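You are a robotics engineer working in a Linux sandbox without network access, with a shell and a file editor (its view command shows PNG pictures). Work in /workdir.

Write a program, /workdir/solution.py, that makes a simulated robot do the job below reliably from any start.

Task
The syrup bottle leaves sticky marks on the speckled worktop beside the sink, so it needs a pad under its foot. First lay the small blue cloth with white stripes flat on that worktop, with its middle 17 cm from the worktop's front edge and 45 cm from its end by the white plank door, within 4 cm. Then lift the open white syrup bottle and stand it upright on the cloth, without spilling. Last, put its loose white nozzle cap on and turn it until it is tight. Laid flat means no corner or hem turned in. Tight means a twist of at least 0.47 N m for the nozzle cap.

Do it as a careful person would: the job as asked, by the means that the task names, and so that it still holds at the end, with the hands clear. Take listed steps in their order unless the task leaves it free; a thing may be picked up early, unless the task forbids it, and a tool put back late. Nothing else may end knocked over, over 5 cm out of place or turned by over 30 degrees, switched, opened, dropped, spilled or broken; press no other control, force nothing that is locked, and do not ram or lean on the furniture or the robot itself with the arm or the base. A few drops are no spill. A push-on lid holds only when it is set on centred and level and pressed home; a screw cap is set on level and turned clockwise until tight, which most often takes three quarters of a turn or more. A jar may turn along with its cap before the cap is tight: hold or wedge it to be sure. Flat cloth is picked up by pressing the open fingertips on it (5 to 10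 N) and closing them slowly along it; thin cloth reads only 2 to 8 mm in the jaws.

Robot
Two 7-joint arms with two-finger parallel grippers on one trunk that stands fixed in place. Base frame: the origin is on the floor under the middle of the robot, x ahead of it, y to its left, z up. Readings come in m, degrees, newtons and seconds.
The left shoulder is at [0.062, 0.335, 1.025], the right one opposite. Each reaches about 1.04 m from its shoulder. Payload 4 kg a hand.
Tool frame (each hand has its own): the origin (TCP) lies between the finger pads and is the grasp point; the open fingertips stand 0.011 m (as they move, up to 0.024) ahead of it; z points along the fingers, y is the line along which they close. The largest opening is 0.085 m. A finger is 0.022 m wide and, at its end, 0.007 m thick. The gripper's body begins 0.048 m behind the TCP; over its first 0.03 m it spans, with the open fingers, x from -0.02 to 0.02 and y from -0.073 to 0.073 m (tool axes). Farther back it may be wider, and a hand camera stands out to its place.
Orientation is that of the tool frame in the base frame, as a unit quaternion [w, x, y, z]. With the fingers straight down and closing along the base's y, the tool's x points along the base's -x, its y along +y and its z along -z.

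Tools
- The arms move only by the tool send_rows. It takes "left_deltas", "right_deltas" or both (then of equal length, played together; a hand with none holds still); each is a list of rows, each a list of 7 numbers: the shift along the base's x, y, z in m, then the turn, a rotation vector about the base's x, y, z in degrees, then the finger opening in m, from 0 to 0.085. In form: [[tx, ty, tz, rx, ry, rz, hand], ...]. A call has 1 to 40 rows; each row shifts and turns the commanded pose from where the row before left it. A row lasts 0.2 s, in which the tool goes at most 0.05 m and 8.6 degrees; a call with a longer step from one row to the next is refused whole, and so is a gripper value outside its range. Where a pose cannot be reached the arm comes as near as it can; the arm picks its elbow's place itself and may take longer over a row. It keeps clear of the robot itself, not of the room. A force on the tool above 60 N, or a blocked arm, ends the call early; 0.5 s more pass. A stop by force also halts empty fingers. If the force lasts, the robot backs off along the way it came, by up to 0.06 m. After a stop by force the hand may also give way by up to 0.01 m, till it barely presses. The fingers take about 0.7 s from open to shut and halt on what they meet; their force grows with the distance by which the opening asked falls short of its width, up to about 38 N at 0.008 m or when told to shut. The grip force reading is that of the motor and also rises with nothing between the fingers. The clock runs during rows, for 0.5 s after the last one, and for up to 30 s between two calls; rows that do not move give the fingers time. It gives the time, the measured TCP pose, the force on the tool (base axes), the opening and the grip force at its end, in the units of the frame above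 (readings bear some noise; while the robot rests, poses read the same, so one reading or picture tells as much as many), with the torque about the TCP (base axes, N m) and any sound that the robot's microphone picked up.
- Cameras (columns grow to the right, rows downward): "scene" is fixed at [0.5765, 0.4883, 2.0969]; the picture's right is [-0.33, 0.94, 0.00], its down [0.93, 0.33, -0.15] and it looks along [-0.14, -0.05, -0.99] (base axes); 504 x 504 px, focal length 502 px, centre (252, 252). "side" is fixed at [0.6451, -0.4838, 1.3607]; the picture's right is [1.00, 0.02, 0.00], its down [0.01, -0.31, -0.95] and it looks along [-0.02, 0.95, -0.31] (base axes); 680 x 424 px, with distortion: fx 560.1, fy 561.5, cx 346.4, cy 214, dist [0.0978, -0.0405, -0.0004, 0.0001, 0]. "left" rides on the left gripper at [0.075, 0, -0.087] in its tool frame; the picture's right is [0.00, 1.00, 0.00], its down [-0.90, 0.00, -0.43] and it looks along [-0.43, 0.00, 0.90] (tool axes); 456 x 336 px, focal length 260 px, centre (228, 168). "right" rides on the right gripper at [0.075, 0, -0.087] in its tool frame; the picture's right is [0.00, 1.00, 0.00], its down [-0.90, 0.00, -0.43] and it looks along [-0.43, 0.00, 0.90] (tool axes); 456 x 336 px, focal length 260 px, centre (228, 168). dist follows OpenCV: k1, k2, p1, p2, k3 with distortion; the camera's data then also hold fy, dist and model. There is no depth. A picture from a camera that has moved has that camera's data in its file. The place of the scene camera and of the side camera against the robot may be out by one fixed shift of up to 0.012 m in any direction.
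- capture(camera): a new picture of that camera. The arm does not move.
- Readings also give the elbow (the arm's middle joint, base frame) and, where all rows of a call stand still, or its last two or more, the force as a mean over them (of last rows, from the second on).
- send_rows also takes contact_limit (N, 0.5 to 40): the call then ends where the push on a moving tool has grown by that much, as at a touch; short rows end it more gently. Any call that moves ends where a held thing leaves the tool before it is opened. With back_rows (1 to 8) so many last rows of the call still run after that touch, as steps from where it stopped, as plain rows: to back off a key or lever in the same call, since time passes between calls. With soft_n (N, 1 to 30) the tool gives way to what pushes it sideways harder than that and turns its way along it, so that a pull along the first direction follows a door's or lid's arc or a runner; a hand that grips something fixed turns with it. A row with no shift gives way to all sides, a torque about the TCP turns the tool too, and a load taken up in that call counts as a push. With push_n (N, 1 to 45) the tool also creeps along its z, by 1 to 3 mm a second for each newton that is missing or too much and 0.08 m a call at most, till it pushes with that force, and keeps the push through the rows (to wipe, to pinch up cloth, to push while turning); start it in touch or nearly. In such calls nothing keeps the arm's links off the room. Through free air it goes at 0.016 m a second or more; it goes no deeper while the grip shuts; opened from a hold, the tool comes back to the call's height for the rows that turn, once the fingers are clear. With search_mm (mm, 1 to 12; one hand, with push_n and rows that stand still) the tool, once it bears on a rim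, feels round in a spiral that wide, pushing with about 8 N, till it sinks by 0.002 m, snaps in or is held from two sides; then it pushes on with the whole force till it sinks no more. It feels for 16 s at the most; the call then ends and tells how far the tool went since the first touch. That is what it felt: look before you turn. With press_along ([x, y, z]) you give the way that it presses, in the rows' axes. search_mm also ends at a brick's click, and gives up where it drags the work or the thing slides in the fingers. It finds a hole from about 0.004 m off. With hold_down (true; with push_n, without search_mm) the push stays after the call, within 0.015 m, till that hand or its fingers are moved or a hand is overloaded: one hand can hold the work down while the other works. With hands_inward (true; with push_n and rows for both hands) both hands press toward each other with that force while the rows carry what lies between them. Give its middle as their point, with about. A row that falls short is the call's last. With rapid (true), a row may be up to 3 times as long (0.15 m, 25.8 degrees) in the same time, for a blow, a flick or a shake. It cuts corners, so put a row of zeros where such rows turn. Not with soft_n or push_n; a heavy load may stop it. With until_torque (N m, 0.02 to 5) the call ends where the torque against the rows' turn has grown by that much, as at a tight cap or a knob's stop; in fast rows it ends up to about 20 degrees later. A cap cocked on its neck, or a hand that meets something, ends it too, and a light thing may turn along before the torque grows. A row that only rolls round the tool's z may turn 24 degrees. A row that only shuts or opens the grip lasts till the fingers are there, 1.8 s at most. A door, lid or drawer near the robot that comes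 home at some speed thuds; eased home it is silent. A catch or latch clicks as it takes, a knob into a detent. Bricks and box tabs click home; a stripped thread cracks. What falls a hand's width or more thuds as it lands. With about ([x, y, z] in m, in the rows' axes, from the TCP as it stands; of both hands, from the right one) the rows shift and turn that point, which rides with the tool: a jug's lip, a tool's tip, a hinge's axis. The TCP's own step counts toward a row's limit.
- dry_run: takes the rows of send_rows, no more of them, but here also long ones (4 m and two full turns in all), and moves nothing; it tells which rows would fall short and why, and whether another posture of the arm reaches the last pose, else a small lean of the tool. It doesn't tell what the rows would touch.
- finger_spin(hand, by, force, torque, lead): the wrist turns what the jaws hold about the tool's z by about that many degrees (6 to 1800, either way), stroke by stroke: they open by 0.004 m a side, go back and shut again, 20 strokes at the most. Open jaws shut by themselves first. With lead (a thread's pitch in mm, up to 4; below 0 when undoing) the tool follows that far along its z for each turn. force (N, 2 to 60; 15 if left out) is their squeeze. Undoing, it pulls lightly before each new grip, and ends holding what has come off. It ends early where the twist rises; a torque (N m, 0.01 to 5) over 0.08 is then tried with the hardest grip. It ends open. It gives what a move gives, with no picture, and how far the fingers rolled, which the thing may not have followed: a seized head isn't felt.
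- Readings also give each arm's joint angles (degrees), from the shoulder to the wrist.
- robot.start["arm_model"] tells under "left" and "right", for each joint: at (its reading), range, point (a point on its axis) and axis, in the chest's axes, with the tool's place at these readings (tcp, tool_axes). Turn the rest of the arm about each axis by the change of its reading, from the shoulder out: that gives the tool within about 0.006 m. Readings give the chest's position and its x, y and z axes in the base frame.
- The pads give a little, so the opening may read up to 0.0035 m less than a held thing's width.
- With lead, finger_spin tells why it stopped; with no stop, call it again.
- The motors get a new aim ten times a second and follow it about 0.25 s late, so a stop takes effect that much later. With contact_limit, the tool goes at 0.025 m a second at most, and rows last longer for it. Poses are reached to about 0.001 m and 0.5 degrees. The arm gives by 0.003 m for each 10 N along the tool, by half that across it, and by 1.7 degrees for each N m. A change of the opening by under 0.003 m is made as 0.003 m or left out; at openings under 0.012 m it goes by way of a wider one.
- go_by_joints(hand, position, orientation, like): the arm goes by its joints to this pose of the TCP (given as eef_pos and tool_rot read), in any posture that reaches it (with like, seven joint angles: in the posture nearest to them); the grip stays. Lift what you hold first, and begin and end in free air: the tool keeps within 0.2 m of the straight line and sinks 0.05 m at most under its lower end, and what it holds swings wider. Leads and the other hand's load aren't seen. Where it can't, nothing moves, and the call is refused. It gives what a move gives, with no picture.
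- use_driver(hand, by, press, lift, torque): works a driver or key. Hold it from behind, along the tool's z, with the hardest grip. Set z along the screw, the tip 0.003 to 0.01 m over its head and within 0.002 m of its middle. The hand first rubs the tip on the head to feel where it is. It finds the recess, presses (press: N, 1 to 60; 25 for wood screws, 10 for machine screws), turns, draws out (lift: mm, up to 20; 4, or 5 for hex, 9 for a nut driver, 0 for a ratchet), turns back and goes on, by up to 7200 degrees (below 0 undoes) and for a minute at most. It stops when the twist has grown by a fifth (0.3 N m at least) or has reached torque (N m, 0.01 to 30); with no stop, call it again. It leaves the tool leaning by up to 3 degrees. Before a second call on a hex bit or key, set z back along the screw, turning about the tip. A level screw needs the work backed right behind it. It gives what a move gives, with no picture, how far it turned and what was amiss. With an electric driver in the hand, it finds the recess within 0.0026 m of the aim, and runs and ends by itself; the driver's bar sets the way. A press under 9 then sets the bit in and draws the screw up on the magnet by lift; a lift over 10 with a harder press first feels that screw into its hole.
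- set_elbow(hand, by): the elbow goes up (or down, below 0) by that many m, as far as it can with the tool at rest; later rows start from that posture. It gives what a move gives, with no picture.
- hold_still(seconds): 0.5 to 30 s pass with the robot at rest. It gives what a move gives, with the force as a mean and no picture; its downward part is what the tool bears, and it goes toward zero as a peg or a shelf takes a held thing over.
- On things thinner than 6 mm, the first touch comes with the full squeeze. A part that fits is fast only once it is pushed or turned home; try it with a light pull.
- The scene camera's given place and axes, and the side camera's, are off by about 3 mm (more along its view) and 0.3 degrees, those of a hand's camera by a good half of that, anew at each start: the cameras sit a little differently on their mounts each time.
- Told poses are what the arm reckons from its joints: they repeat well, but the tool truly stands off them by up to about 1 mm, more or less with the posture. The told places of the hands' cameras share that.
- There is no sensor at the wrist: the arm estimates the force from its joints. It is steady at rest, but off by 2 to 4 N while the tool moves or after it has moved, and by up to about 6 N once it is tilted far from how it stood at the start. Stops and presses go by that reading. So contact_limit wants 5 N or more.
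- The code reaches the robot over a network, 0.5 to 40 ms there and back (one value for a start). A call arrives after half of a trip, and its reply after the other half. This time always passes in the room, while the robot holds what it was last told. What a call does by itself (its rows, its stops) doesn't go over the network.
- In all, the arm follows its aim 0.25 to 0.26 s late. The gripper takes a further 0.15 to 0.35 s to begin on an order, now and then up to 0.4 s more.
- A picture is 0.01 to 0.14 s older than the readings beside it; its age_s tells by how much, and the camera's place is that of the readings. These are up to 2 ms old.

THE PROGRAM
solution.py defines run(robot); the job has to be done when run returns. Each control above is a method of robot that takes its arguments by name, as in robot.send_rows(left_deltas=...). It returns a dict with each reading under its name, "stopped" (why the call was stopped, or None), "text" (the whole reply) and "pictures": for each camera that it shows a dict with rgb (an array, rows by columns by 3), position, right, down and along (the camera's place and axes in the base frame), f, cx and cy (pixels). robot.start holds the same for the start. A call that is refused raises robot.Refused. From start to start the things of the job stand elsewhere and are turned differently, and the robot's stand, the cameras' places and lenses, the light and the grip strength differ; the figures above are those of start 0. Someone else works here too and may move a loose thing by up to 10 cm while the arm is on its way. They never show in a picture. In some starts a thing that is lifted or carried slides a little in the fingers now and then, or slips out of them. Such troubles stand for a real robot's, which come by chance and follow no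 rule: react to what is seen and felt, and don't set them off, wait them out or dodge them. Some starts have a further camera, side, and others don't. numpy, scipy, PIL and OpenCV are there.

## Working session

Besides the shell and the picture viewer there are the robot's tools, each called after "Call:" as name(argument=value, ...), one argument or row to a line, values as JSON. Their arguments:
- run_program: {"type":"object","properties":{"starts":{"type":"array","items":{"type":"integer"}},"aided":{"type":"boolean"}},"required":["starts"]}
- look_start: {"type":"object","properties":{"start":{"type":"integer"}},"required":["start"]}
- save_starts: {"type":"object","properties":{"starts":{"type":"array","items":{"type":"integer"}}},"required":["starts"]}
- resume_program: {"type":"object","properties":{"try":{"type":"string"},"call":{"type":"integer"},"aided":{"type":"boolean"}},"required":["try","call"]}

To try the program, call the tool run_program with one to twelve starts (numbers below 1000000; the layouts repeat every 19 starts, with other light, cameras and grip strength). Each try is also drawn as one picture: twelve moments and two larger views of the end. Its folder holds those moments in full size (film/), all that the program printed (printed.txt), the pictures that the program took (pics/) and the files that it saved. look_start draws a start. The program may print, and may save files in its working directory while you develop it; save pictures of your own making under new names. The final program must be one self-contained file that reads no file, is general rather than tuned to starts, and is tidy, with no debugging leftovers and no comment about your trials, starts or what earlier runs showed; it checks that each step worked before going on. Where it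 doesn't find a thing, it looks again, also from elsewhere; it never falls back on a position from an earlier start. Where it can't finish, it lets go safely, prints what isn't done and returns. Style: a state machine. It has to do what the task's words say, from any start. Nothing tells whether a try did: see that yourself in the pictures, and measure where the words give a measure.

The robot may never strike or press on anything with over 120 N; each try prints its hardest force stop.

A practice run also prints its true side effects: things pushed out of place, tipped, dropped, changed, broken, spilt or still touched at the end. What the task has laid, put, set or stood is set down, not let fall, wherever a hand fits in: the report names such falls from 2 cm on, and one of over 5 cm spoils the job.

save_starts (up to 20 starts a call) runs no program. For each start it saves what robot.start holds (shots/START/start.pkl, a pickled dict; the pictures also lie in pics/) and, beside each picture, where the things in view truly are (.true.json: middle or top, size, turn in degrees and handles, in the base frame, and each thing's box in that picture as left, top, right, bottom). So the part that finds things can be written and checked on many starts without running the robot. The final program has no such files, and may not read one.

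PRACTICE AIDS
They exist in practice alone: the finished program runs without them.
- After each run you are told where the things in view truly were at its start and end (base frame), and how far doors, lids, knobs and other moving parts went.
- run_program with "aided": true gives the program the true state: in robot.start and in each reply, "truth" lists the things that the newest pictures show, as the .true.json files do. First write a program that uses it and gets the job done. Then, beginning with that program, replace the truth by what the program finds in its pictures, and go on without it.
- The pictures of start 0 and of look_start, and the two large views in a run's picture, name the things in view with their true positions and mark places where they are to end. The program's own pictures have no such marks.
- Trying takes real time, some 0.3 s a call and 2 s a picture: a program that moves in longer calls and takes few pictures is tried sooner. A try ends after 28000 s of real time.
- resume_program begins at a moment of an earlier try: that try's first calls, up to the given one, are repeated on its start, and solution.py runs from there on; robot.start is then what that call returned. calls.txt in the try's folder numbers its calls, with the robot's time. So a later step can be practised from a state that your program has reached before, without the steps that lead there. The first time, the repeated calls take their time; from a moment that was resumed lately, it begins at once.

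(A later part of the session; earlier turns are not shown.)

```bash
cd /workdir/dev; wc -l p*.py hook.py; cat p1_head.py p2_vision.py
```

```text
   76 p1_head.py
  250 p2_vision.py
  145 p3_arm.py
   71 p4_plan.py
  510 p5_job.py
   46 hook.py
 1098 total
"""Lay the cloth, stand the syrup bottle on it and screw the nozzle cap on.

The left hand finds the things with its own camera and moves them; the right
hand holds the bottle while the cap is turned. Lengths are in m, angles in
degrees, places in the base frame.
"""
from collections import Counter, namedtuple
from enum import Enum, auto

import cv2
import numpy as np
from scipy.spatial.transform import Rotation

# The job.
PAD_FROM_FRONT = 0.17
PAD_FROM_END = 0.45
PAD_TOLERANCE = 0.04
TIGHT_TWIST = 0.47

# The things.
USUAL_WORKTOP_HEIGHT = 0.9
WORKTOP_DEPTH = 0.6
WORKTOP_LENGTH = 0.71
CLOTH_SIDE = 0.125
CLOTH_THICKNESS = 0.001
BOTTLE_HEIGHT = 0.146
BOTTLE_HALF_AXES = np.array([0.0425, 0.0265])
SHOULDER_HEIGHT = 0.103
NECK_RADIUS = 0.0135
NECK_LENGTH = 0.0155
CAP_RADIUS = 0.017
CAP_HEIGHT = 0.06
SKIRT_HEIGHT = 0.02
RING_RADIUS = 0.0103
THREAD_PITCH_MM = 4

# The gripper.
WIDE_OPEN = 0.085
SHUT = 0.0


def unit(heading):
    return np.array([np.cos(np.radians(heading)), np.sin(np.radians(heading))])


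def heading_of(vector):
    return float(np.degrees(np.arctan2(vector[1], vector[0])))


def turned(points, angle):
    c, s = unit(angle)
    return np.asarray(points) @ np.array([[c, s], [-s, c]])


def wrapped(angle, period):
    return (angle + period / 2) % period - period / 2


def distance(a, b):
    return float(np.linalg.norm(np.subtract(a, b)))


def at(xy, z):
    return np.array([xy[0], xy[1], z])


def attitude(heading, tilt=0.0, roll=0.0):
    """Tool axes with the fingers tilted from straight down towards heading, the camera on the outer side."""
    return Rotation.from_euler("ZYX", [heading, -tilt, 180 + roll], degrees=True).as_matrix()


def finger_reach(opening):
    """How far the fingertips stand ahead of the TCP at this opening."""
    return float(np.interp(opening, [0.0, 0.03, 0.04, 0.06, 0.085], [0.0245, 0.0237, 0.023, 0.019, 0.011]))


# ---------------------------------------------------------------- vision

Cloth = namedtuple("Cloth", "middle outline whole flat")
Bottle = namedtuple("Bottle", "middle yaw")


def blurred(image, sigma):
    return cv2.GaussianBlur(image.astype(np.float32), (0, 0), sigma)


def ramp(values, low, high):
    return np.clip((values - low) / (high - low), 0, 1).astype(np.float32)


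class Grid:
    """A square raster on a level plane; rows run along x, columns along y."""

    def __init__(self, middle, half_side, cell):
        self.cell = cell
        self.half = int(round(half_side / cell))
        self.middle = np.array(middle[:2], float)
        steps = np.arange(-self.half, self.half + 1) * cell
        self.xy = self.middle + np.stack(np.meshgrid(steps, steps, indexing="ij"), -1)

    def place(self, row, column):
        return self.middle + (np.array([row, column], float).T - self.half) * self.cell

    def ring_mean(self, plan, inner, outer):
        """The mean of plan over a ring about each cell."""
        steps = np.arange(-int(outer / self.cell) - 2, int(outer / self.cell) + 3) * self.cell
        radius = np.hypot(*np.meshgrid(steps, steps))
        kernel = ramp(radius - outer, self.cell / 2, -self.cell / 2)
        if inner > 0:
            kernel *= ramp(radius - inner, -self.cell / 2, self.cell / 2)
        return cv2.filter2D(plan.astype(np.float32), -1, kernel / kernel.sum(), borderType=cv2.BORDER_CONSTANT)

    def peak(self, score):
        """The place and height of the highest score."""
        row, column = np.unravel_index(np.argmax(score), score.shape)
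        return self.place(row, column), float(score[row, column])

    def peaks(self, score, least, apart, count=4):
        """The places of the highest scores, the best first."""
        score, found = score.copy(), []
        while len(found) < count and score.max() > least:
            found.append(self.peak(score)[0])
            score[np.linalg.norm(self.xy - found[-1], axis=-1) < apart] = -np.inf
        return found


class View:
    """A hand camera's picture, its colours taken relative to the grey of the worktop."""

    def __init__(self, picture, tool_position, tool_axes, opening, mount_error):
        self.origin = np.array(picture["position"], float) + tool_axes @ mount_error
        self.axes = np.array([picture["right"], picture["down"], picture["along"]], float)
        self.focal, self.centre = picture["f"], np.array([picture["cx"], picture["cy"]]) - 0.5
        rgb = np.asarray(picture["rgb"], np.float32)
        self.clear = self._beside_fingers(rgb.shape[:2], tool_position, tool_axes, opening)

        green = rgb[..., 1]
        lit = (self.clear > 0) & (green > 0.5 * np.percentile(green, 75))
        self.light = green / np.median(green[lit])
        colour = np.log(blurred(rgb, 1.0) + 8)
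        red, blue = colour[..., 0] - colour[..., 1], colour[..., 2] - colour[..., 1]
        red, blue = red - np.median(red[lit]), blue - np.median(blue[lit])
        self.red = ramp(red, 0.05, 0.45)
        self.blue = np.minimum(blue, -red) * ramp(blurred(self.light, 1.0), 0.1, 0.2) * self.clear
        # The white plastic is a shade more violet than the worktop, its sheen and the steel sink.
        self.plastic = (ramp(blue + red, 0.015, 0.04) * ramp(blue - red, -0.04, -0.005) * ramp(red, -0.05, -0.02)
                        * ramp(blurred(self.light, 1.0), 0.15, 0.3) * self.clear)

    def _beside_fingers(self, shape, tool_position, tool_axes, opening):
        clear = np.ones(shape, np.float32)
        inner, tip = opening / 2, finger_reach(opening)
        pad = [(x, inner + y, tip + z) for x in (-0.013, 0.013) for y in (-0.002, 0.012) for z in (0.002, -0.04)]
        link = [(x, y, z) for x in (-0.021, 0.021)
                for y, z in ((inner - 0.003, tip - 0.03), (inner + 0.022, tip - 0.03), (0.075, -0.05), (0.02, -0.06))]
        for side in (-1, 1):
            for part in (pad, link):
                pixels = self.project(tool_position + np.array(part) * [1, side, 1] @ tool_axes.T)
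                cv2.fillConvexPoly(clear, cv2.convexHull(pixels.astype(np.int32)), 0.0)
        return clear

    def project(self, points):
        local = (points - self.origin) @ self.axes.T
        return (self.centre + self.focal * local[..., :2] / np.maximum(local[..., 2:], 1e-3)).astype(np.float32)

    def sample(self, image, xy, z):
        """The picture's values at an array of places on the level plane z; 0 outside the picture."""
        points = np.concatenate([xy, np.full(xy.shape[:-1] + (1,), z)], -1)
        return cv2.remap(image, self.project(points), None, cv2.INTER_LINEAR)


class Worktop:
    """The worktop, by its height and the corner where its front edge meets its end by the door."""

    def __init__(self, corner, inward, height):
        self.corner, self.height = corner, height
        self.axes = np.array([unit(inward), unit(inward - 90)])

    def place(self, from_front, from_end):
        return self.corner + np.array([from_front, from_end]) @ self.axes

    def holds(self, xy, margin=0.0):
        local = (xy - self.corner) @ self.axes.T
        return np.all((local > margin) & (local < np.array([WORKTOP_DEPTH, WORKTOP_LENGTH]) - margin), axis=-1)

    def grid(self, cell):
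        return Grid(self.place(WORKTOP_DEPTH / 2, WORKTOP_LENGTH / 2), 0.42, cell)


def find_height(first, second):
    """The height at which the speckle agrees in two views from the same attitude, or None."""
    grid = Grid((first.origin + second.origin) / 2 + 0.2 * first.axes[2], 0.15, 0.002)
    speckles = [np.clip(blurred(view.light, 0.8) - blurred(view.light, 2.5), -0.05, 0.05)
                * cv2.erode(view.clear, np.ones((9, 9))) for view in (first, second)]

    def agreement(z):
        a, b = first.sample(speckles[0], grid.xy, z), second.sample(speckles[1], grid.xy, z)
        return (a * b).sum() / (np.sqrt((a * a).sum() * (b * b).sum()) + 1e-9)

    height = max(USUAL_WORKTOP_HEIGHT + np.arange(-0.1, 0.1, 0.001), key=agreement)
    return float(height) if agreement(height) > 0.3 else None


def find_worktop(views, height):
    """Fit the front edge and the end as two square lines between bright worktop and the dark beyond."""
    grid = Grid(np.mean([view.origin for view in views], axis=0), 0.55, 0.003)
    points = []
    for view in views:
        light = blurred(np.log(np.maximum(view.sample(view.light, grid.xy, height), 0) + 0.15), 1.0)
        clear = cv2.erode(view.sample(view.clear, grid.xy, height), np.ones((9, 9))) > 0.99
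        slope = np.stack(np.gradient(light), -1)
        steep = clear & (np.linalg.norm(slope, axis=-1) > 0.04)
        points.append(np.hstack([grid.xy[steep], slope[steep]]))
    points = np.vstack(points)

    def best_line(inward):
        """The outermost long step up in brightness along inward: its offset and strength."""
        bins = np.arange(-1.5, 1.5, 0.002)
        steps = np.histogram(points[:, :2] @ unit(inward), bins, weights=points[:, 2:] @ unit(inward))[0]
        steps = np.convolve(steps, [1, 2, 3, 2, 1], "same") / 3 * grid.cell
        return bins[np.argmax(steps)] + 0.001, steps.max()

    inward = max(np.arange(-20, 20.1, 0.25), key=lambda a: best_line(a)[1] + best_line(a - 90)[1])
    (front, front_strength), (end, end_strength) = best_line(inward), best_line(inward - 90)
    if min(front_strength, end_strength) < 0.06:
        return None
    return Worktop(front * unit(inward) + end * unit(inward - 90), inward, height)


def find_cloth(view, worktop):
    """The blue patch on the worktop, or None."""
    grid = worktop.grid(0.0015)
    blue = view.sample(view.blue, grid.xy, worktop.height) * worktop.holds(grid.xy)
    count, labels = cv2.connectedComponents(cv2.dilate((blue > 0.15).astype(np.uint8), np.ones((27, 27), np.uint8)))
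    areas = np.bincount(labels[blue > 0.15], minlength=count) * grid.cell ** 2
    if areas.max() < 0.1 * CLOTH_SIDE ** 2:
        return None
    # The thin hem beyond the outer stripe shows only faintly.
    faint = (blue > 0.035) & (blue > 0.4 * cv2.dilate(blue, np.ones((5, 5))))
    hull = cv2.convexHull(grid.xy[faint & (labels == areas.argmax())].astype(np.float32))
    box = cv2.minAreaRect(hull)
    middle, outline = np.array(box[0]), cv2.boxPoints(box).astype(float)
    around = middle + (hull.reshape(1, -1, 2) - middle) * 1.1
    whole = view.sample(view.clear, around, worktop.height).min() > 0.99
    corner_gap = max(-cv2.pointPolygonTest(hull, tuple(corner), True) for corner in outline)
    flat = min(box[1]) > 0.87 * CLOTH_SIDE and corner_gap < 0.015
    return Cloth(middle, outline, bool(whole), bool(flat))


def spot(views, worktop, likeness, height, apart):
    """The places on the worktop where the views agree best on a thing, the best first."""
    grid = worktop.grid(0.003)
    total = weight = 0.0
    for view in views:
        seen = grid.ring_mean(view.sample(view.clear, grid.xy, worktop.height + height), 0, 0.02) ** 2
        total, weight = total + seen * likeness(view, grid, worktop.height), weight + seen
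    return grid.peaks(total / np.maximum(weight, 0.7) * worktop.holds(grid.xy), 0.2, apart)


def bottle_likeness(view, grid, floor):
    """High where a patch of plastic as large as the shoulder shows, the more so about a dark mouth."""
    shoulder = grid.ring_mean(view.sample(view.plastic, grid.xy, floor + SHOULDER_HEIGHT), 0.012, 0.03)
    light = view.sample(view.light + 1 - view.clear, grid.xy, floor + BOTTLE_HEIGHT)
    mouth = ramp(grid.ring_mean(light, 0.014, 0.022) - grid.ring_mean(light, 0, 0.01), 0, 0.6)
    return shoulder * (1 + mouth) / 2


def cap_likeness(view, grid, floor):
    """High where a lone patch of plastic as large as the cap shows."""
    plastic = view.sample(view.plastic, grid.xy, floor + SKIRT_HEIGHT)
    return grid.ring_mean(plastic, 0, CAP_RADIUS) - 2 * grid.ring_mean(plastic, 0.026, 0.045)


def fit_bottle(view, near, foot, within):
    """The upright open bottle seen from above, by its dark mouth and oval shoulder, or None."""
    grid = Grid(near, within + 0.03, 0.001)
    top = foot + BOTTLE_HEIGHT
    light = view.sample(view.light + 1 - view.clear, grid.xy, top)
    inside, around = grid.ring_mean(light, 0, 0.011), grid.ring_mean(light, 0.0125, 0.02)
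    plastic = grid.ring_mean(view.sample(view.plastic, grid.xy, top), 0.014, 0.02)
    score = (around - inside) / (around + 0.1) * plastic
    middle, strength = grid.peak(score * (np.linalg.norm(grid.xy - near, axis=-1) < within))
    if strength < 0.2:
        return None

    grid = Grid(middle, 0.02, 0.0002)
    light = np.sqrt(view.sample(view.light, grid.xy, top))
    rim = grid.ring_mean(light, NECK_RADIUS - 0.001, NECK_RADIUS + 0.0003)
    rim -= grid.ring_mean(light, NECK_RADIUS - 0.0028, NECK_RADIUS - 0.0015)
    middle, _ = grid.peak(rim * (np.linalg.norm(grid.xy - middle, axis=-1) < 0.005))

    circle = unit(np.arange(0, 360, 5)).T
    yaws = np.arange(-90, 90, 1.0)

    def on_oval(image, growth):
        ovals = np.array([turned(circle * (BOTTLE_HALF_AXES + growth), yaw) for yaw in yaws])
        return view.sample(image, middle + ovals, foot + SHOULDER_HEIGHT)

    seen = on_oval(view.clear, 0.004)
    plastic = np.mean([on_oval(view.plastic, -gap) - on_oval(view.plastic, gap) for gap in (0.002, 0.004)], axis=0)
    edge = np.minimum(np.abs(on_oval(view.light, -0.001) - on_oval(view.light, 0.001)), 0.25)
    fit = ((plastic + 2 * edge) * seen).mean(axis=1)
    return Bottle(middle, float(yaws[fit.argmax()])) if fit.max() > 0.25 else None


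def fit_cap(view, near, foot, within):
    """The middle of the upright cap seen from above, by its round top with the red ring, or None."""
    top = foot + SKIRT_HEIGHT
    grid = Grid(near, within + 0.03, 0.0005)
    plastic = view.sample(view.plastic, grid.xy, top)
    ring = grid.ring_mean(view.sample(view.red, grid.xy, top), RING_RADIUS - 0.001, RING_RADIUS + 0.001)
    rim = grid.ring_mean(plastic, 0.0135, CAP_RADIUS - 0.0005) - grid.ring_mean(plastic, CAP_RADIUS + 0.002, 0.024)
    middle, strength = grid.peak(np.maximum(rim, 0) * ring * (np.linalg.norm(grid.xy - near, axis=-1) < within))
    if strength < 0.03:
        return None
    return fit_ring(view, middle, top, 0.003)[0]


def fit_ring(view, near, z, within):
    """The middle of the cap's dark red ring on the level plane z, and how clearly it shows."""
    grid = Grid(near, within + 0.015, 0.0002)
    red, light = view.sample(view.red, grid.xy, z), np.log(view.sample(view.light, grid.xy, z) + 0.1)
    inner, outer = RING_RADIUS - 0.0008, RING_RADIUS + 0.0008
    score = grid.ring_mean(red - light, inner, outer) - grid.ring_mean(red - light, outer + 0.0006, outer + 0.0022)
    return grid.peak(score * (np.linalg.norm(grid.xy - near, axis=-1) < within))
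```

```bash
cd /workdir/dev; cat p3_arm.py p4_plan.py
```

```text
# ---------------------------------------------------------------- arms

class Setback(Exception):
    """A step did not work out; the job goes on from a fresh look."""


class GiveUp(Exception):
    """The job cannot be finished."""


class Rig:
    """The robot and its newest readings."""

    def __init__(self, robot):
        self.robot = robot
        self.reading = robot.start

    def call(self, control, **arguments):
        try:
            self.reading = getattr(self.robot, control)(**arguments)
        except self.robot.Refused as refusal:
            raise Setback(f"{control} was refused: {refusal}")
        return self.reading


class Arm:
    """One arm with its gripper and camera."""

    ROWS_A_CALL = 40
    TOUCH = 5.0

    def __init__(self, rig, side):
        self.rig, self.side = rig, side
        self.asked_opening = WIDE_OPEN
        self.mount_error = np.zeros(3)
        start = rig.reading
        model = start["arm_model"][side]
        shoulder, elbow, wrist = (np.array(model["point"][joint]) for joint in (1, 3, 5))
        self.shoulder = np.array(start["chest position"]) + shoulder @ np.array(start["chest axes"])
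        self.span = distance(shoulder, elbow) + distance(elbow, wrist)
        self.hand_length = distance(wrist, model["tcp"])
        self.camera = self.axes.T @ (np.array(start["pictures"][side]["position"]) - self.position)

    def _read(self, name):
        return self.rig.reading[f"{self.side}_{name}"]

    @property
    def position(self):
        return np.array(self._read("eef_pos"))

    @property
    def axes(self):
        return Rotation.from_quat(np.roll(self._read("tool_rot"), -1)).as_matrix()

    @property
    def angles(self):
        """Heading, tilt and roll. The heading is cut where the wrist runs out of turn."""
        heading, pitch, roll = Rotation.from_matrix(self.axes).as_euler("ZYX", degrees=True)
        return np.array([wrapped(heading - 30, 360) + 30, -pitch, wrapped(roll - 180, 360)])

    @property
    def opening(self):
        return self._read("gripper_width")

    @property
    def twist(self):
        """The torque on the tool about the upright."""
        return self._read("ft_torque")[2]

    def grips(self, width, slack=0.003):
        return self.asked_opening == SHUT and abs(self.opening - width) < slack

    def outward(self, xy):
        """The heading from the shoulder to a place."""
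        return heading_of(xy[:2] - self.shoulder[:2])

    def reaches(self, position, heading, tilt):
        wrist = position - self.hand_length * attitude(heading, tilt)[:, 2]
        return distance(wrist, self.shoulder) < 0.955 * self.span

    def look(self):
        picture = self.rig.robot.capture(camera=self.side)["pictures"][self.side]
        return View(picture, self.position, self.axes, self.opening, self.mount_error)

    def send(self, rows, **options):
        """Play the rows; returns why they were stopped, or None."""
        for first in range(0, len(rows), self.ROWS_A_CALL):
            part = np.array(rows[first:first + self.ROWS_A_CALL], float).tolist()
            stopped = self.rig.call("send_rows", **{f"{self.side}_deltas": part}, **options)["stopped"]
            if stopped:
                return stopped
        return None

    def _rows_to(self, position, heading, tilt, step, gently):
        start, axes = self.angles, self.axes
        turn = np.zeros(3) if heading is None else np.array([heading, tilt, 0.0]) - start
        shift = position - self.position
        count = max(np.linalg.norm(shift) / step, np.linalg.norm(turn) / (4.0 if gently else 7.0))
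        shares = np.linspace(0, 1, int(count * (1.5 if gently else 1.0)) + 2)
        if gently:
            shares = shares ** 2 * (3 - 2 * shares)
        rows = []
        for before, share in zip(shares, shares[1:]):
            new_axes = attitude(*(start + share * turn))
            rotation = Rotation.from_matrix(new_axes @ axes.T).as_rotvec(degrees=True)
            rows.append([*(shift * (share - before)), *rotation, self.asked_opening])
            axes = new_axes
        return rows

    def move(self, position, heading=None, tilt=0.0, opening=None, step=0.04, gently=False, **options):
        """Go straight to a pose through free air; without a heading the attitude stays."""
        if opening is not None:
            self.asked_opening = opening
        stopped = self.send(self._rows_to(position, heading, tilt, step, gently), **options)
        if stopped or distance(self.position, position) > 0.008:
            raise Setback(f"the {self.side} hand did not get through: {stopped or 'out of reach'}")

    def settle(self, position, heading, tilt=0.0):
        """Take out what is left of the error at a pose that matters."""
        if distance(self.position, position) > 0.0004:
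            self.move(position, heading, tilt)

    def rise(self, z, step=0.02):
        if self.position[2] < z - 0.002:
            self.move(at(self.position, z), step=step)

    def feel_down(self, z):
        """Sink slowly towards the height z; tells whether something was met."""
        rows = self._rows_to(at(self.position, z), None, 0.0, 0.004, False)
        return self.send(rows, contact_limit=self.TOUCH) is not None

    def stay(self, rows=3, **options):
        return self.send([[0, 0, 0, 0, 0, 0, self.asked_opening]] * rows, **options)

    def set_opening(self, opening):
        self.asked_opening = opening
        self.stay(1)

    def close_on(self, width):
        """Shut on a thing of this width, slowly for the last of the way; tells whether it is held."""
        self.send([[0, 0, 0, 0, 0, 0, width + gap] for gap in (0.016, 0.012, 0.008, 0.004, 0.0)])
        self.set_opening(SHUT)
        return self.grips(width)


# ---------------------------------------------------------------- room to move

Slide = namedtuple("Slide", "touch shift heading tilt")

SLIDING_OPENING = 0.06
CLEARANCE = 0.01


def box_points(x_range, y_range):
    xs, ys = (np.linspace(low, high, int((high - low) / 0.012) + 2) for low, high in (x_range, y_range))
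    return np.stack(np.meshgrid(xs, ys), -1).reshape(-1, 2)


def hand_points(heading, tilt, opening):
    """Points all over the gripper and its camera, from the TCP in base axes."""
    tip, wide = finger_reach(opening), opening / 2
    boxes = [((-0.011, 0.011), (-wide - 0.01, wide + 0.01), (tip, -0.015)),
             ((-0.02, 0.02), (-wide - 0.03, wide + 0.03), (-0.02, -0.05, -0.08)),
             ((-0.038, 0.038), (-0.038, 0.038), (-0.085, -0.12, -0.16)),
             ((0.03, 0.095), (-0.02, 0.02), (-0.068, -0.105)),
             ((-0.065, -0.03), (-0.018, 0.018), (-0.11, -0.15))]
    points = [(x, y, z) for x_range, y_range, levels in boxes for x, y in box_points(x_range, y_range) for z in levels]
    return np.array(points) @ attitude(heading, tilt).T


def gap_to_bottle(points, bottle):
    """The least level distance from the points to the bottle's oval."""
    if bottle is None or not len(points):
        return np.inf
    local = turned(points[..., :2].reshape(-1, 2) - bottle.middle, -bottle.yaw)
    radius = np.linalg.norm(local, axis=1)
    return float(np.min(radius - radius / np.maximum(np.linalg.norm(local / BOTTLE_HALF_AXES, axis=1), 1e-9)))


def gap_to_cap(points, cap):
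    if cap is None or not len(points):
        return np.inf
    return float(np.min(np.linalg.norm(points[..., :2] - cap, axis=-1))) - CAP_RADIUS


def swept(points, shift):
    """The points at steps along a level shift."""
    shares = np.linspace(0, 1, int(np.linalg.norm(shift) / 0.01) + 2)
    return np.vstack([points[:, :2] + share * shift for share in shares])


def cloth_points(cloth):
    half = CLOTH_SIDE / 2 + 0.002
    side = heading_of(cloth.outline[1] - cloth.outline[0])
    return cloth.middle + turned(box_points((-half, half), (-half, half)), side)


def slide_options(arm, cloth, goal, floor):
    """Ways to draw the cloth to the goal by its leading half, the plainest first.

    Each comes with the ground that the cloth covers and the ground that the hand passes over.
    """
    offsets = [np.zeros(2)] + [radius * unit(angle) for radius in (0.009, 0.018) for angle in range(0, 360, 30)]
    for offset in offsets:
        shift = goal + offset - cloth.middle
        touch = cloth.middle + 0.033 * unit(heading_of(shift))
        square = wrapped(heading_of(shift) - arm.outward(touch), 180) + arm.outward(touch)
        for heading in (square, square - 25, square + 25):
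            tilt = next((t for t in (0, 10, 20, 30, 40) if arm.reaches(at(touch, floor + 0.05), heading, t)), None)
            if tilt is not None:
                hand = hand_points(heading, tilt, SLIDING_OPENING)
                hand = hand - finger_reach(SLIDING_OPENING) * attitude(heading, tilt)[:, 2]
                low_parts = touch + hand[hand[:, 2] < BOTTLE_HEIGHT + CLEARANCE, :2]
                yield Slide(touch, shift, heading, tilt), swept(cloth_points(cloth), shift), swept(low_parts, shift)
```

```bash
cd /workdir/dev; cat p5_job.py hook.py build.sh
```

```text
# ---------------------------------------------------------------- the job

class State(Enum):
    MEASURE_WORKTOP = auto()
    ASSESS = auto()
    PLAN_SLIDE = auto()
    SLIDE_CLOTH = auto()
    GRIP_BOTTLE = auto()
    CARRY_BOTTLE = auto()
    CHECK_BOTTLE = auto()
    CLEAR_CAP = auto()
    GRIP_CAP = auto()
    HOLD_BOTTLE = auto()
    SEAT_CAP = auto()
    TIGHTEN = auto()
    LET_GO = auto()
    FINAL_CHECK = auto()
    RECOVER = auto()
    DONE = auto()


class Job:
    """The state machine. Each state's method does its step, checks it and returns the next state."""

    MOST_VISITS = 12
    # Poses of the left hand (position, heading, tilt) from which its camera overlooks the worktop.
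    LOOKOUTS = (((0.42, 0.60, 1.26), 90, 28), ((0.45, 0.42, 1.26), 0, 35), ((0.36, 0.30, 1.26), 0, 35))
    OTHER_LOOKOUTS = (((0.36, 0.56, 1.26), 0, 35), ((0.55, 0.55, 1.24), 40, 40), ((0.52, 0.33, 1.24), -10, 35))
    SAFE_HEIGHT = BOTTLE_HEIGHT + 0.06
    NECK_GRIP_TILT = 30
    HOLDING_TILT = 80

    def __init__(self, robot):
        self.rig = Rig(robot)
        self.left, self.right = Arm(self.rig, "left"), Arm(self.rig, "right")
        self.worktop = self.goal = None
        self.overview = []
        self.cloth = self.bottle = self.cap = None
        self.slide = self.bottle_target = None
        self.cap_heading = self.cap_hang = self.ring_in_hand = None
        self.hold = None
        self.height_felt = self.camera_trued = self.cap_seated = False
        self.done = {"cloth laid": False, "bottle stood on the cloth": False, "cap tight": False}

    def run(self):
        state, visits = State.MEASURE_WORKTOP, Counter()
        try:
            while state is not State.DONE:
                visits[state] += 1
                if visits[state] > self.MOST_VISITS:
                    raise GiveUp(f"{state.name} keeps coming round")
                try:
                    state = getattr(self, state.name.lower())()
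                except Setback as setback:
                    print(f"{state.name}: {setback}")
                    state = State.RECOVER
        except GiveUp as reason:
            print(f"Giving up: {reason}")
            self.free_hands_safely()
        missing = [step for step, done in self.done.items() if not done]
        print("Not done: " + ", ".join(missing) if missing else "The job is done.")

    # ---- looking

    @property
    def floor(self):
        return self.worktop.height

    def travel(self, position, heading, tilt=0.0, opening=None):
        """Take the left hand to a pose by a way that passes over the bottle."""
        safe = self.floor + self.SAFE_HEIGHT
        self.left.rise(safe if distance(self.left.position[:2], position[:2]) > 0.015 else position[2])
        if position[2] < safe - 0.002 < self.left.position[2]:
            self.left.move(at(position, safe), heading, tilt, opening)
        self.left.move(position, heading, tilt, opening)

    def views_from(self, lookouts):
        views = []
        for position, heading, tilt in lookouts:
            self.left.move(np.array(position), heading, tilt)
            views.append(self.left.look())
        return views

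    def look_over(self, lookouts):
        self.left.rise(self.floor + self.SAFE_HEIGHT)
        self.overview = self.views_from(lookouts)

    def look_down(self, xy, height, heading=None):
        """A view from this height straight above a place, the hand tilted as far as its reach asks."""
        heading = self.left.outward(xy) if heading is None else heading
        for tilt in (12, 20, 30, 40, 50):
            position = at(xy, self.floor + height) - attitude(heading, tilt) @ self.left.camera
            if self.left.reaches(at(position, max(position[2], self.floor + self.SAFE_HEIGHT)), heading, tilt):
                break
        self.travel(position, heading, tilt)
        return self.left.look()

    def guesses(self, last_seen, spot_in):
        """Places to look for a thing: where it was last, then what ever wider looks suggest."""
        if last_seen is not None:
            yield last_seen
        else:
            yield from spot_in(self.overview)
        for lookouts in (self.LOOKOUTS, self.OTHER_LOOKOUTS):
            self.look_over(lookouts)
            yield from spot_in(self.overview)

    def spot_cloth(self, views):
        found = [cloth for cloth in (find_cloth(view, self.worktop) for view in views) if cloth]
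        return [cloth.middle for cloth in sorted(found, key=lambda cloth: not cloth.whole)[:1]]

    def spot_bottle(self, views):
        return spot(views, self.worktop, bottle_likeness, SHOULDER_HEIGHT, 0.07)

    def spot_cap(self, views):
        places = spot(views, self.worktop, cap_likeness, SKIRT_HEIGHT, 0.04)
        return sorted(places, key=lambda place: gap_to_bottle(place, self.bottle) < 0.04)

    def locate_cloth(self):
        for guess in self.guesses(self.cloth and self.cloth.middle, self.spot_cloth):
            for _ in range(3):
                cloth = find_cloth(self.look_down(guess, 0.33), self.worktop)
                if cloth is None:
                    break
                if cloth.whole and distance(cloth.middle, guess) < 0.04:
                    self.cloth = cloth
                    return
                guess = cloth.middle
        raise GiveUp("the cloth is not to be seen")

    def locate_bottle(self, heading=None):
        for guess in self.guesses(self.bottle and self.bottle.middle, self.spot_bottle):
            for _ in range(4):
                view = self.look_down(guess, BOTTLE_HEIGHT + 0.16, heading)
                bottle = fit_bottle(view, guess, self.floor, 0.11)
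                if bottle is None:
                    break
                if distance(bottle.middle, guess) < 0.008:
                    self.bottle = bottle
                    return view
                guess = bottle.middle
        raise GiveUp("the bottle is not to be seen standing")

    def locate_cap(self):
        for guess in self.guesses(self.cap, self.spot_cap):
            for _ in range(3):
                cap = fit_cap(self.look_down(guess, 0.29), guess, self.floor, 0.11)
                if cap is None:
                    break
                if distance(cap, guess) < 0.015:
                    self.cap = cap
                    return
                guess = cap
        raise GiveUp("the cap is not to be seen standing")

    def true_camera(self):
        """Find how far the left camera sits off its given place, by the bottle's mouth seen from two sides."""
        self.left.mount_error = np.zeros(3)
        seen = []
        for turn in (80, -80):
            self.locate_bottle(self.left.outward(self.bottle.middle) + turn)
            seen.append((self.bottle.middle, self.left.axes[:2, :2]))
        (first, first_axes), (second, second_axes) = seen
        error = np.linalg.solve(first_axes - second_axes, second - first)
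        if np.linalg.norm(error) > 0.006:
            raise Setback("the bottle has moved between two looks")
        self.left.mount_error = at(error, 0.0)
        self.bottle = self.bottle._replace(middle=second + second_axes @ error)
        self.camera_trued = True

    def cloth_is_laid(self):
        return self.cloth.flat and distance(self.cloth.middle, self.goal) < 0.6 * PAD_TOLERANCE

    def bottle_is_on_cloth(self):
        return distance(self.bottle.middle, self.cloth.middle) < 0.018

    def holding_heading(self):
        """The way the bottle's long axis points, away from the right shoulder."""
        outward = self.right.outward(self.bottle.middle)
        return outward + wrapped(self.bottle.yaw - outward, 180)

    def free_place(self, near, other):
        """The nearest place that is well off the cloth, its way to the goal and the other thing."""
        way = swept(cloth_points(self.cloth), self.goal - self.cloth.middle)
        places = [self.worktop.place(*local) for local in box_points((0.1, 0.35), (0.15, WORKTOP_LENGTH - 0.07))]
        for place in sorted(places, key=lambda place: distance(place, near)):
            if np.linalg.norm(way - place, axis=1).min() > 0.08 and distance(place, other) > 0.15:
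                return place
        raise GiveUp("there is no free place on the worktop")

    # ---- the cloth

    def measure_worktop(self):
        views = self.views_from(self.LOOKOUTS)
        height = find_height(*views[1:])
        self.worktop = height and find_worktop(views, height)
        if not self.worktop:
            views += self.views_from(self.OTHER_LOOKOUTS)
            height = height or find_height(views[1], views[3])
            self.worktop = height and find_worktop(views, height)
        if not self.worktop:
            raise GiveUp("the worktop's edges are not to be seen")
        self.goal = self.worktop.place(PAD_FROM_FRONT, PAD_FROM_END)
        self.overview = views
        return State.ASSESS

    def assess(self):
        """Find the three things and go on with the first step that is still open."""
        self.locate_bottle()
        self.locate_cap()
        return State.PLAN_SLIDE

    def plan_slide(self):
        self.locate_cloth()
        self.done["cloth laid"] = self.cloth_is_laid()
        if self.done["cloth laid"]:
            if self.bottle_is_on_cloth():
                return State.CHECK_BOTTLE
            if distance(self.cap, self.cloth.middle) < 0.09:
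                return State.CLEAR_CAP
            self.bottle_target = None
            return State.GRIP_BOTTLE
        bottle_in_way = True
        for slide, under_cloth, under_hand in slide_options(self.left, self.cloth, self.goal, self.floor):
            if gap_to_bottle(np.vstack([under_cloth, under_hand]), self.bottle) > CLEARANCE:
                bottle_in_way = False
                if gap_to_cap(under_cloth, self.cap) > CLEARANCE:
                    self.slide = slide
                    return State.SLIDE_CLOTH
        if not bottle_in_way:
            return State.CLEAR_CAP
        self.bottle_target = self.free_place(self.bottle.middle, self.cap)
        return State.GRIP_BOTTLE

    def slide_cloth(self):
        """Draw the cloth along the worktop under two fingertips, which keeps it flat."""
        touch, shift, heading, tilt = self.slide
        arm, along = self.left, attitude(heading, tilt)[:, 2]
        low_edge = 0.011 * np.sin(np.radians(tilt))
        contact = at(touch, self.floor + CLOTH_THICKNESS + low_edge) - finger_reach(SLIDING_OPENING) * along
        above = contact + [0, 0, 0.1]
        if arm.reaches(at(contact, self.floor + self.SAFE_HEIGHT), heading, tilt):
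            self.travel(above, heading, tilt, SLIDING_OPENING)
        else:
            self.travel(above, heading, tilt + 20, SLIDING_OPENING)
        cloth = find_cloth(arm.look(), self.worktop)
        if cloth is None or distance(cloth.middle, self.cloth.middle) > 0.02:
            raise Setback("the cloth is no longer where it was")
        arm.move(contact + [0, 0, 0.025], heading, tilt, step=0.02)
        if not arm.feel_down(contact[2] - 0.012) or abs(arm.position[2] - contact[2]) > 0.009:
            raise Setback("the fingertips did not meet the cloth at the worktop's height")
        if not self.height_felt:
            self.worktop.height += arm.position[2] - contact[2]
            self.height_felt = True
        press = {"push_n": 4, "press_along": [0, 0, -1]}
        arm.stay(3, **press)
        count = min(int(np.linalg.norm(shift) / 0.009) + 1, Arm.ROWS_A_CALL)
        stopped = arm.send([[*(shift / count), 0, 0, 0, 0, SLIDING_OPENING]] * count, **press)
        arm.rise(contact[2] + 0.03, step=0.01)
        if stopped:
            raise Setback(f"the slide was stopped: {stopped}")
        self.cloth = self.cloth._replace(middle=self.cloth.middle + shift)
        arm.rise(self.floor + self.SAFE_HEIGHT)
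        arm.set_opening(WIDE_OPEN)
        return State.PLAN_SLIDE

    # ---- the bottle

    def neck_grip(self, xy, heading):
        """Where the TCP stands when the fingertips hold the neck just above the shoulder."""
        tips = at(xy, self.floor + BOTTLE_HEIGHT - NECK_LENGTH + 0.002)
        return tips - finger_reach(2 * NECK_RADIUS) * attitude(heading, self.NECK_GRIP_TILT)[:, 2]

    def bottle_turn(self):
        """The turn that points the bottle's long axis at the right shoulder once it is on the cloth."""
        if self.bottle_target is not None:
            return 0.0
        return wrapped(self.right.outward(self.cloth.middle) - self.bottle.yaw, 180)

    def grip_bottle(self):
        arm, tilt = self.left, self.NECK_GRIP_TILT
        self.locate_bottle()
        middle = self.bottle.middle
        outward = arm.outward(middle)
        headings = (outward - share * self.bottle_turn() for share in (0.5, 0.25))
        heading = next((h for h in headings if arm.reaches(self.neck_grip(middle, h) + [0, 0, 0.05], h, tilt)), outward)
        grip = self.neck_grip(middle, heading)
        self.travel(grip + [0, 0, 0.05], heading, tilt, 0.06)
        for position in (grip + [0, 0, 0.02], grip):
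            bottle = fit_bottle(arm.look(), middle, self.floor, 0.02)
            if bottle is None or distance(bottle.middle, middle) > 0.006:
                raise Setback("the bottle is no longer where it was")
            arm.move(position, heading, tilt, step=0.008)
        if not arm.close_on(2 * NECK_RADIUS - 0.0005):
            raise Setback("the fingers did not close on the neck")
        return State.CARRY_BOTTLE

    def carry_bottle(self):
        """Lift the bottle, carry it upright and low, and stand it down."""
        arm, tilt = self.left, self.NECK_GRIP_TILT
        target = self.cloth.middle if self.bottle_target is None else self.bottle_target
        way = swept(self.bottle.middle[None], target - self.bottle.middle)
        lift = 0.03 if gap_to_cap(way, self.cap) > BOTTLE_HALF_AXES[0] + 2 * CLEARANCE else CAP_HEIGHT + 0.025
        turn = self.bottle_turn()
        heading = arm.angles[0] + turn
        arm.move(arm.position + [0, 0, lift], step=0.01, gently=True)
        arm.move(self.neck_grip(target, heading) + [0, 0, lift], heading, tilt, step=0.018, gently=True)
        self.bottle = Bottle(target, self.bottle.yaw + turn)
        self.stand_bottle()
        if self.bottle_target is not None:
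            self.locate_bottle()
            return State.PLAN_SLIDE
        return State.CHECK_BOTTLE

    def stand_bottle(self):
        arm = self.left
        arm.feel_down(self.neck_grip(arm.position, 0)[2] - 0.008)
        arm.set_opening(0.06)
        arm.rise(self.floor + self.SAFE_HEIGHT)
        arm.set_opening(WIDE_OPEN)

    def check_bottle(self):
        view = self.locate_bottle()
        cloth = find_cloth(view, self.worktop)
        if cloth is None or not cloth.whole or not cloth.flat:
            self.locate_cloth()
        else:
            self.cloth = cloth
        self.done["cloth laid"] = self.cloth_is_laid()
        self.done["bottle stood on the cloth"] = self.bottle_is_on_cloth()
        if not (self.done["cloth laid"] and self.done["bottle stood on the cloth"]):
            return State.PLAN_SLIDE
        if abs(self.holding_heading() - self.right.outward(self.bottle.middle)) > 15:
            self.bottle_target = None
            return State.GRIP_BOTTLE
        if not self.camera_trued:
            self.true_camera()
        return State.GRIP_CAP

    # ---- the cap

    def take_cap(self):
        """Grip the standing cap by its skirt from straight above."""
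        arm = self.left
        self.locate_cap()
        outward, height = arm.outward(self.cap), self.floor + finger_reach(2 * CAP_RADIUS) + 0.003

        def room(heading):
            hand = at(self.cap, height) + hand_points(heading, 0, 0.06)
            return min(gap_to_bottle(hand, self.bottle), 0.05)

        heading = max((outward + turn for turn in (0, -30, 30, -60, 60, -90, 90)), key=room)
        if room(heading) < CLEARANCE / 2:
            raise GiveUp("the cap stands too close to the bottle")
        near = 0.18 if distance(self.cap, self.bottle.middle) > 0.135 else 0.29
        cap = fit_cap(self.look_down(self.cap, near, heading), self.cap, self.floor, 0.03)
        if cap is None or distance(cap, self.cap) > 0.008:
            raise Setback("the cap is no longer where it was")
        self.cap = cap
        self.travel(at(cap, height + 0.055), heading, 0, 0.06)
        arm.move(at(cap, height + 0.01), heading, step=0.012)
        arm.move(at(cap, height), heading, step=0.004)
        arm.settle(at(cap, height), heading)
        self.cap_heading, self.cap_hang = heading, arm.position[2] - self.floor
        if not arm.close_on(2 * CAP_RADIUS):
            raise Setback("the fingers did not close on the cap")
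        self.ring_in_hand = self.see_ring_in_hand(arm.look())

    def see_ring_in_hand(self, view):
        """Where the held cap's ring shows, from the TCP along and across the hand's heading."""
        tcp = self.left.position
        ring, strength = fit_ring(view, tcp[:2], tcp[2] - self.cap_hang + SKIRT_HEIGHT, 0.012)
        return turned(ring - tcp[:2], -self.left.angles[0])

    def stand_cap(self, place):
        arm = self.left
        self.travel(at(place, self.floor + self.cap_hang + 0.03), arm.outward(place))
        arm.feel_down(self.floor + self.cap_hang - 0.005)
        arm.set_opening(0.06)
        self.cap = place
        arm.rise(self.floor + self.SAFE_HEIGHT)
        arm.set_opening(WIDE_OPEN)

    def clear_cap(self):
        self.take_cap()
        self.stand_cap(self.free_place(self.cap, self.bottle.middle))
        return State.ASSESS

    def grip_cap(self):
        self.take_cap()
        return State.HOLD_BOTTLE

    def hold_bottle(self):
        """Take the bottle by its flat sides with the right hand, coming along its long axis."""
        arm = self.right
        self.locate_bottle()
        if not self.bottle_is_on_cloth():
            raise Setback("the bottle has left the cloth")
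        heading = self.holding_heading()
        axes = attitude(heading, self.HOLDING_TILT)
        grip = at(self.bottle.middle, self.floor + 0.06) - 0.008 * axes[:, 2]
        before = grip - 0.09 * axes[:, 2]
        clear = before + [0, 0, 0.07]
        if distance(arm.position, clear) > 0.1:
            # Elbow up and the wrist bent back, with all joints well inside their ranges.
            posture = [arm.outward(grip), 45, 0, 95, 0, -40, 0]
            orientation = np.roll(Rotation.from_matrix(axes).as_quat(), 1).tolist()
            self.rig.call("go_by_joints", hand="right", position=clear.tolist(), orientation=orientation, like=posture)
        self.hold = (before, clear)
        arm.move(before, heading, self.HOLDING_TILT, step=0.02)
        arm.move(grip, heading, self.HOLDING_TILT, step=0.012)
        if not arm.close_on(2 * BOTTLE_HALF_AXES[1] - 0.0025):
            raise Setback("the right hand did not close on the bottle")
        return State.SEAT_CAP

    def seat_cap(self):
        """Lower the cap level over the neck, feeling round for it where it meets the rim."""
        arm = self.left
        heading = arm.outward(self.bottle.middle) - 20
        for _ in range(3):
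            view = self.locate_bottle(heading)
            if not arm.grips(2 * CAP_RADIUS):
                raise Setback("the cap has slipped out")
            on_rim = at(self.bottle.middle, self.floor + CLOTH_THICKNESS + BOTTLE_HEIGHT + self.cap_hang)
            self.travel(on_rim + [0, 0, 0.02], heading)
            arm.settle(on_rim + [0, 0, 0.02], heading)
            slid = self.see_ring_in_hand(arm.look()) - self.ring_in_hand
            print("slid", slid)
            on_rim[2] += slid[0] / 0.73
            arm.feel_down(on_rim[2] - 0.02)
            print("depth", on_rim[2] - arm.position[2])
            if on_rim[2] - arm.position[2] < 0.008:
                arm.stay(5, push_n=6, search_mm=5)
                print("depth after search", on_rim[2] - arm.position[2])
            if on_rim[2] - arm.position[2] > 0.008 and arm.grips(2 * CAP_RADIUS):
                self.cap_seated = True
                return State.TIGHTEN
        raise Setback("the cap does not go over the neck")

    def tighten(self):
        arm = self.left
        start = arm.position[2]
        arm.stay(3, push_n=5)
        reply = self.rig.call("finger_spin", hand="left", by=720, force=20, torque=1.3 * TIGHT_TWIST, lead=THREAD_PITCH_MM)
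        print([k for k in reply["text"].split("\n") if not k.startswith(("left_", "right_", "chest", "time"))], start - arm.position[2])
        if not arm.close_on(2 * CAP_RADIUS):
            raise Setback("the fingers lost the cap")
        arm.stay(3)
        rest = arm.twist, self.right.twist
        for _ in range(10):
            arm.send([[0, 0, 0, 0, 0, -1.5, SHUT], [0, 0, 0, 0, 0, 0, SHUT], [0, 0, 0, 0, 0, 0, SHUT]])
            twist = (arm.twist - rest[0] + rest[1] - self.right.twist) / 2
            print("twist", round(arm.twist - rest[0], 2), round(rest[1] - self.right.twist, 2))
            if twist > 1.5 * TIGHT_TWIST:
                self.done["cap tight"] = True
                break
        return State.LET_GO

    # ---- the end

    def withdraw_right(self):
        if self.hold is not None:
            self.right.set_opening(WIDE_OPEN)
            for position in self.hold:
                self.right.move(position, step=0.015)
            self.hold = None

    def let_go(self):
        self.left.set_opening(0.055)
        self.left.rise(self.floor + BOTTLE_HEIGHT + CAP_HEIGHT + 0.04)
        self.left.set_opening(WIDE_OPEN)
        self.withdraw_right()
        return State.FINAL_CHECK

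    def final_check(self):
        view = self.look_down(self.bottle.middle, 0.38)
        print("final", fit_cap(view, self.bottle.middle, self.floor + 0.13, 0.03), find_cloth(view, self.worktop))
        return State.DONE

    def free_hands(self):
        """Stand down what the left hand holds, and take both hands clear."""
        arm = self.left
        if self.cap_seated:
            arm.set_opening(0.055)
        elif arm.grips(2 * CAP_RADIUS) and self.cap_hang is not None:
            arm.rise(self.floor + self.SAFE_HEIGHT)
            self.withdraw_right()
            self.stand_cap(self.free_place(self.cap, self.bottle.middle))
        elif arm.grips(2 * NECK_RADIUS):
            self.stand_bottle()
        elif arm.asked_opening == SHUT:
            arm.set_opening(0.06)
        if self.worktop:
            arm.rise(self.floor + self.SAFE_HEIGHT + (0.04 if self.cap_seated else 0.0))
        arm.set_opening(WIDE_OPEN)
        self.withdraw_right()

    def free_hands_safely(self):
        try:
            self.free_hands()
        except (Setback, GiveUp) as trouble:
            print(f"While letting go: {trouble}")

    def recover(self):
        self.free_hands()
        return State.ASSESS if self.worktop else State.MEASURE_WORKTOP


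def run(robot):
    Job(robot).run()


# ======== development hook
import builtins, pickle, time, traceback
_LOG = open('log.txt', 'w')
_DATA = []
_J = {}
def print(*a, **k):
    t = _J['job'].rig.reading['time_s'] if 'job' in _J else 0
    builtins.print(f'[{t:6.1f}]', *a, **k, file=_LOG, flush=True)
np.set_printoptions(precision=4, suppress=True, linewidth=200)
def _truth(rep):
    for x in rep.get('truth') or []:
        if x['name'] in ('dish cloth', 'syrup bottle', 'nozzle cap', 'left counter worktop'):
            _J.setdefault('truth', {})[x['name']] = x
def _look(self):
    rep = self.rig.robot.capture(camera=self.side); _truth(rep)
    pic = rep['pictures'][self.side]
    _DATA.append(dict(tag=_J.get('state'), cam=self.side, pic=pic, truth=dict(_J.get('truth', {})), err=self.mount_error.copy(),
                      state={k: v for k, v in self.rig.reading.items() if k not in ('pictures', 'truth', 'text', 'arm_model')}))
    tr = _J.get('truth')
    if tr: print('   look', len(_DATA) - 1, {k.split()[-1]: (v['centre'], v.get('yaw'), v.get('tilt')) for k, v in tr.items() if 'centre' in v})
    return View(pic, self.position, self.axes, self.opening, self.mount_error)
Arm.look = _look
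_call = Rig.call
def _logcall(self, control, **kw):
    rep = _call(self, control, **kw)
    ex = [k[:170] for k in rep['text'].split('\n') if not k.startswith(('left_', 'right_', 'chest', 'time', 'left joints allow', 'right joints allow')) and 'changed by as much' not in k]
    if ex: print('   !', control, ex)
    return rep
Rig.call = _logcall
def _wrap(name):
    f = getattr(Job, name)
    def g(self):
        _J['state'] = name
        print(name.upper(), '| look#', len(_DATA), 'cloth', self.cloth and self.cloth.middle, 'bottle', self.bottle and (self.bottle.middle, self.bottle.yaw), 'cap', self.cap, 'floor', self.worktop and round(self.floor, 4), 'w', self.left.opening, 'err', self.left.mount_error[:2])
        return f(self)
    setattr(Job, name, g)
for _s in State:
    if _s is not State.DONE: _wrap(_s.name.lower())
def run(robot):
    _truth(robot.start)
    job = _J['job'] = Job(robot)
    try: job.run(); print('goal', job.goal)
    except Exception: print(traceback.format_exc()); raise
    finally: pickle.dump(_DATA, open('log.pkl', 'wb'))
#!/bin/bash
cd /workdir/dev
cat p1_head.py p2_vision.py p3_arm.py p4_plan.py p5_job.py > core.py
if [ "$1" = final ]; then cp core.py ../solution.py; else cat core.py hook.py $@ > ../solution.py; fi
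python3 -m py_compile ../solution.py && rm -rf ../__pycache__
```

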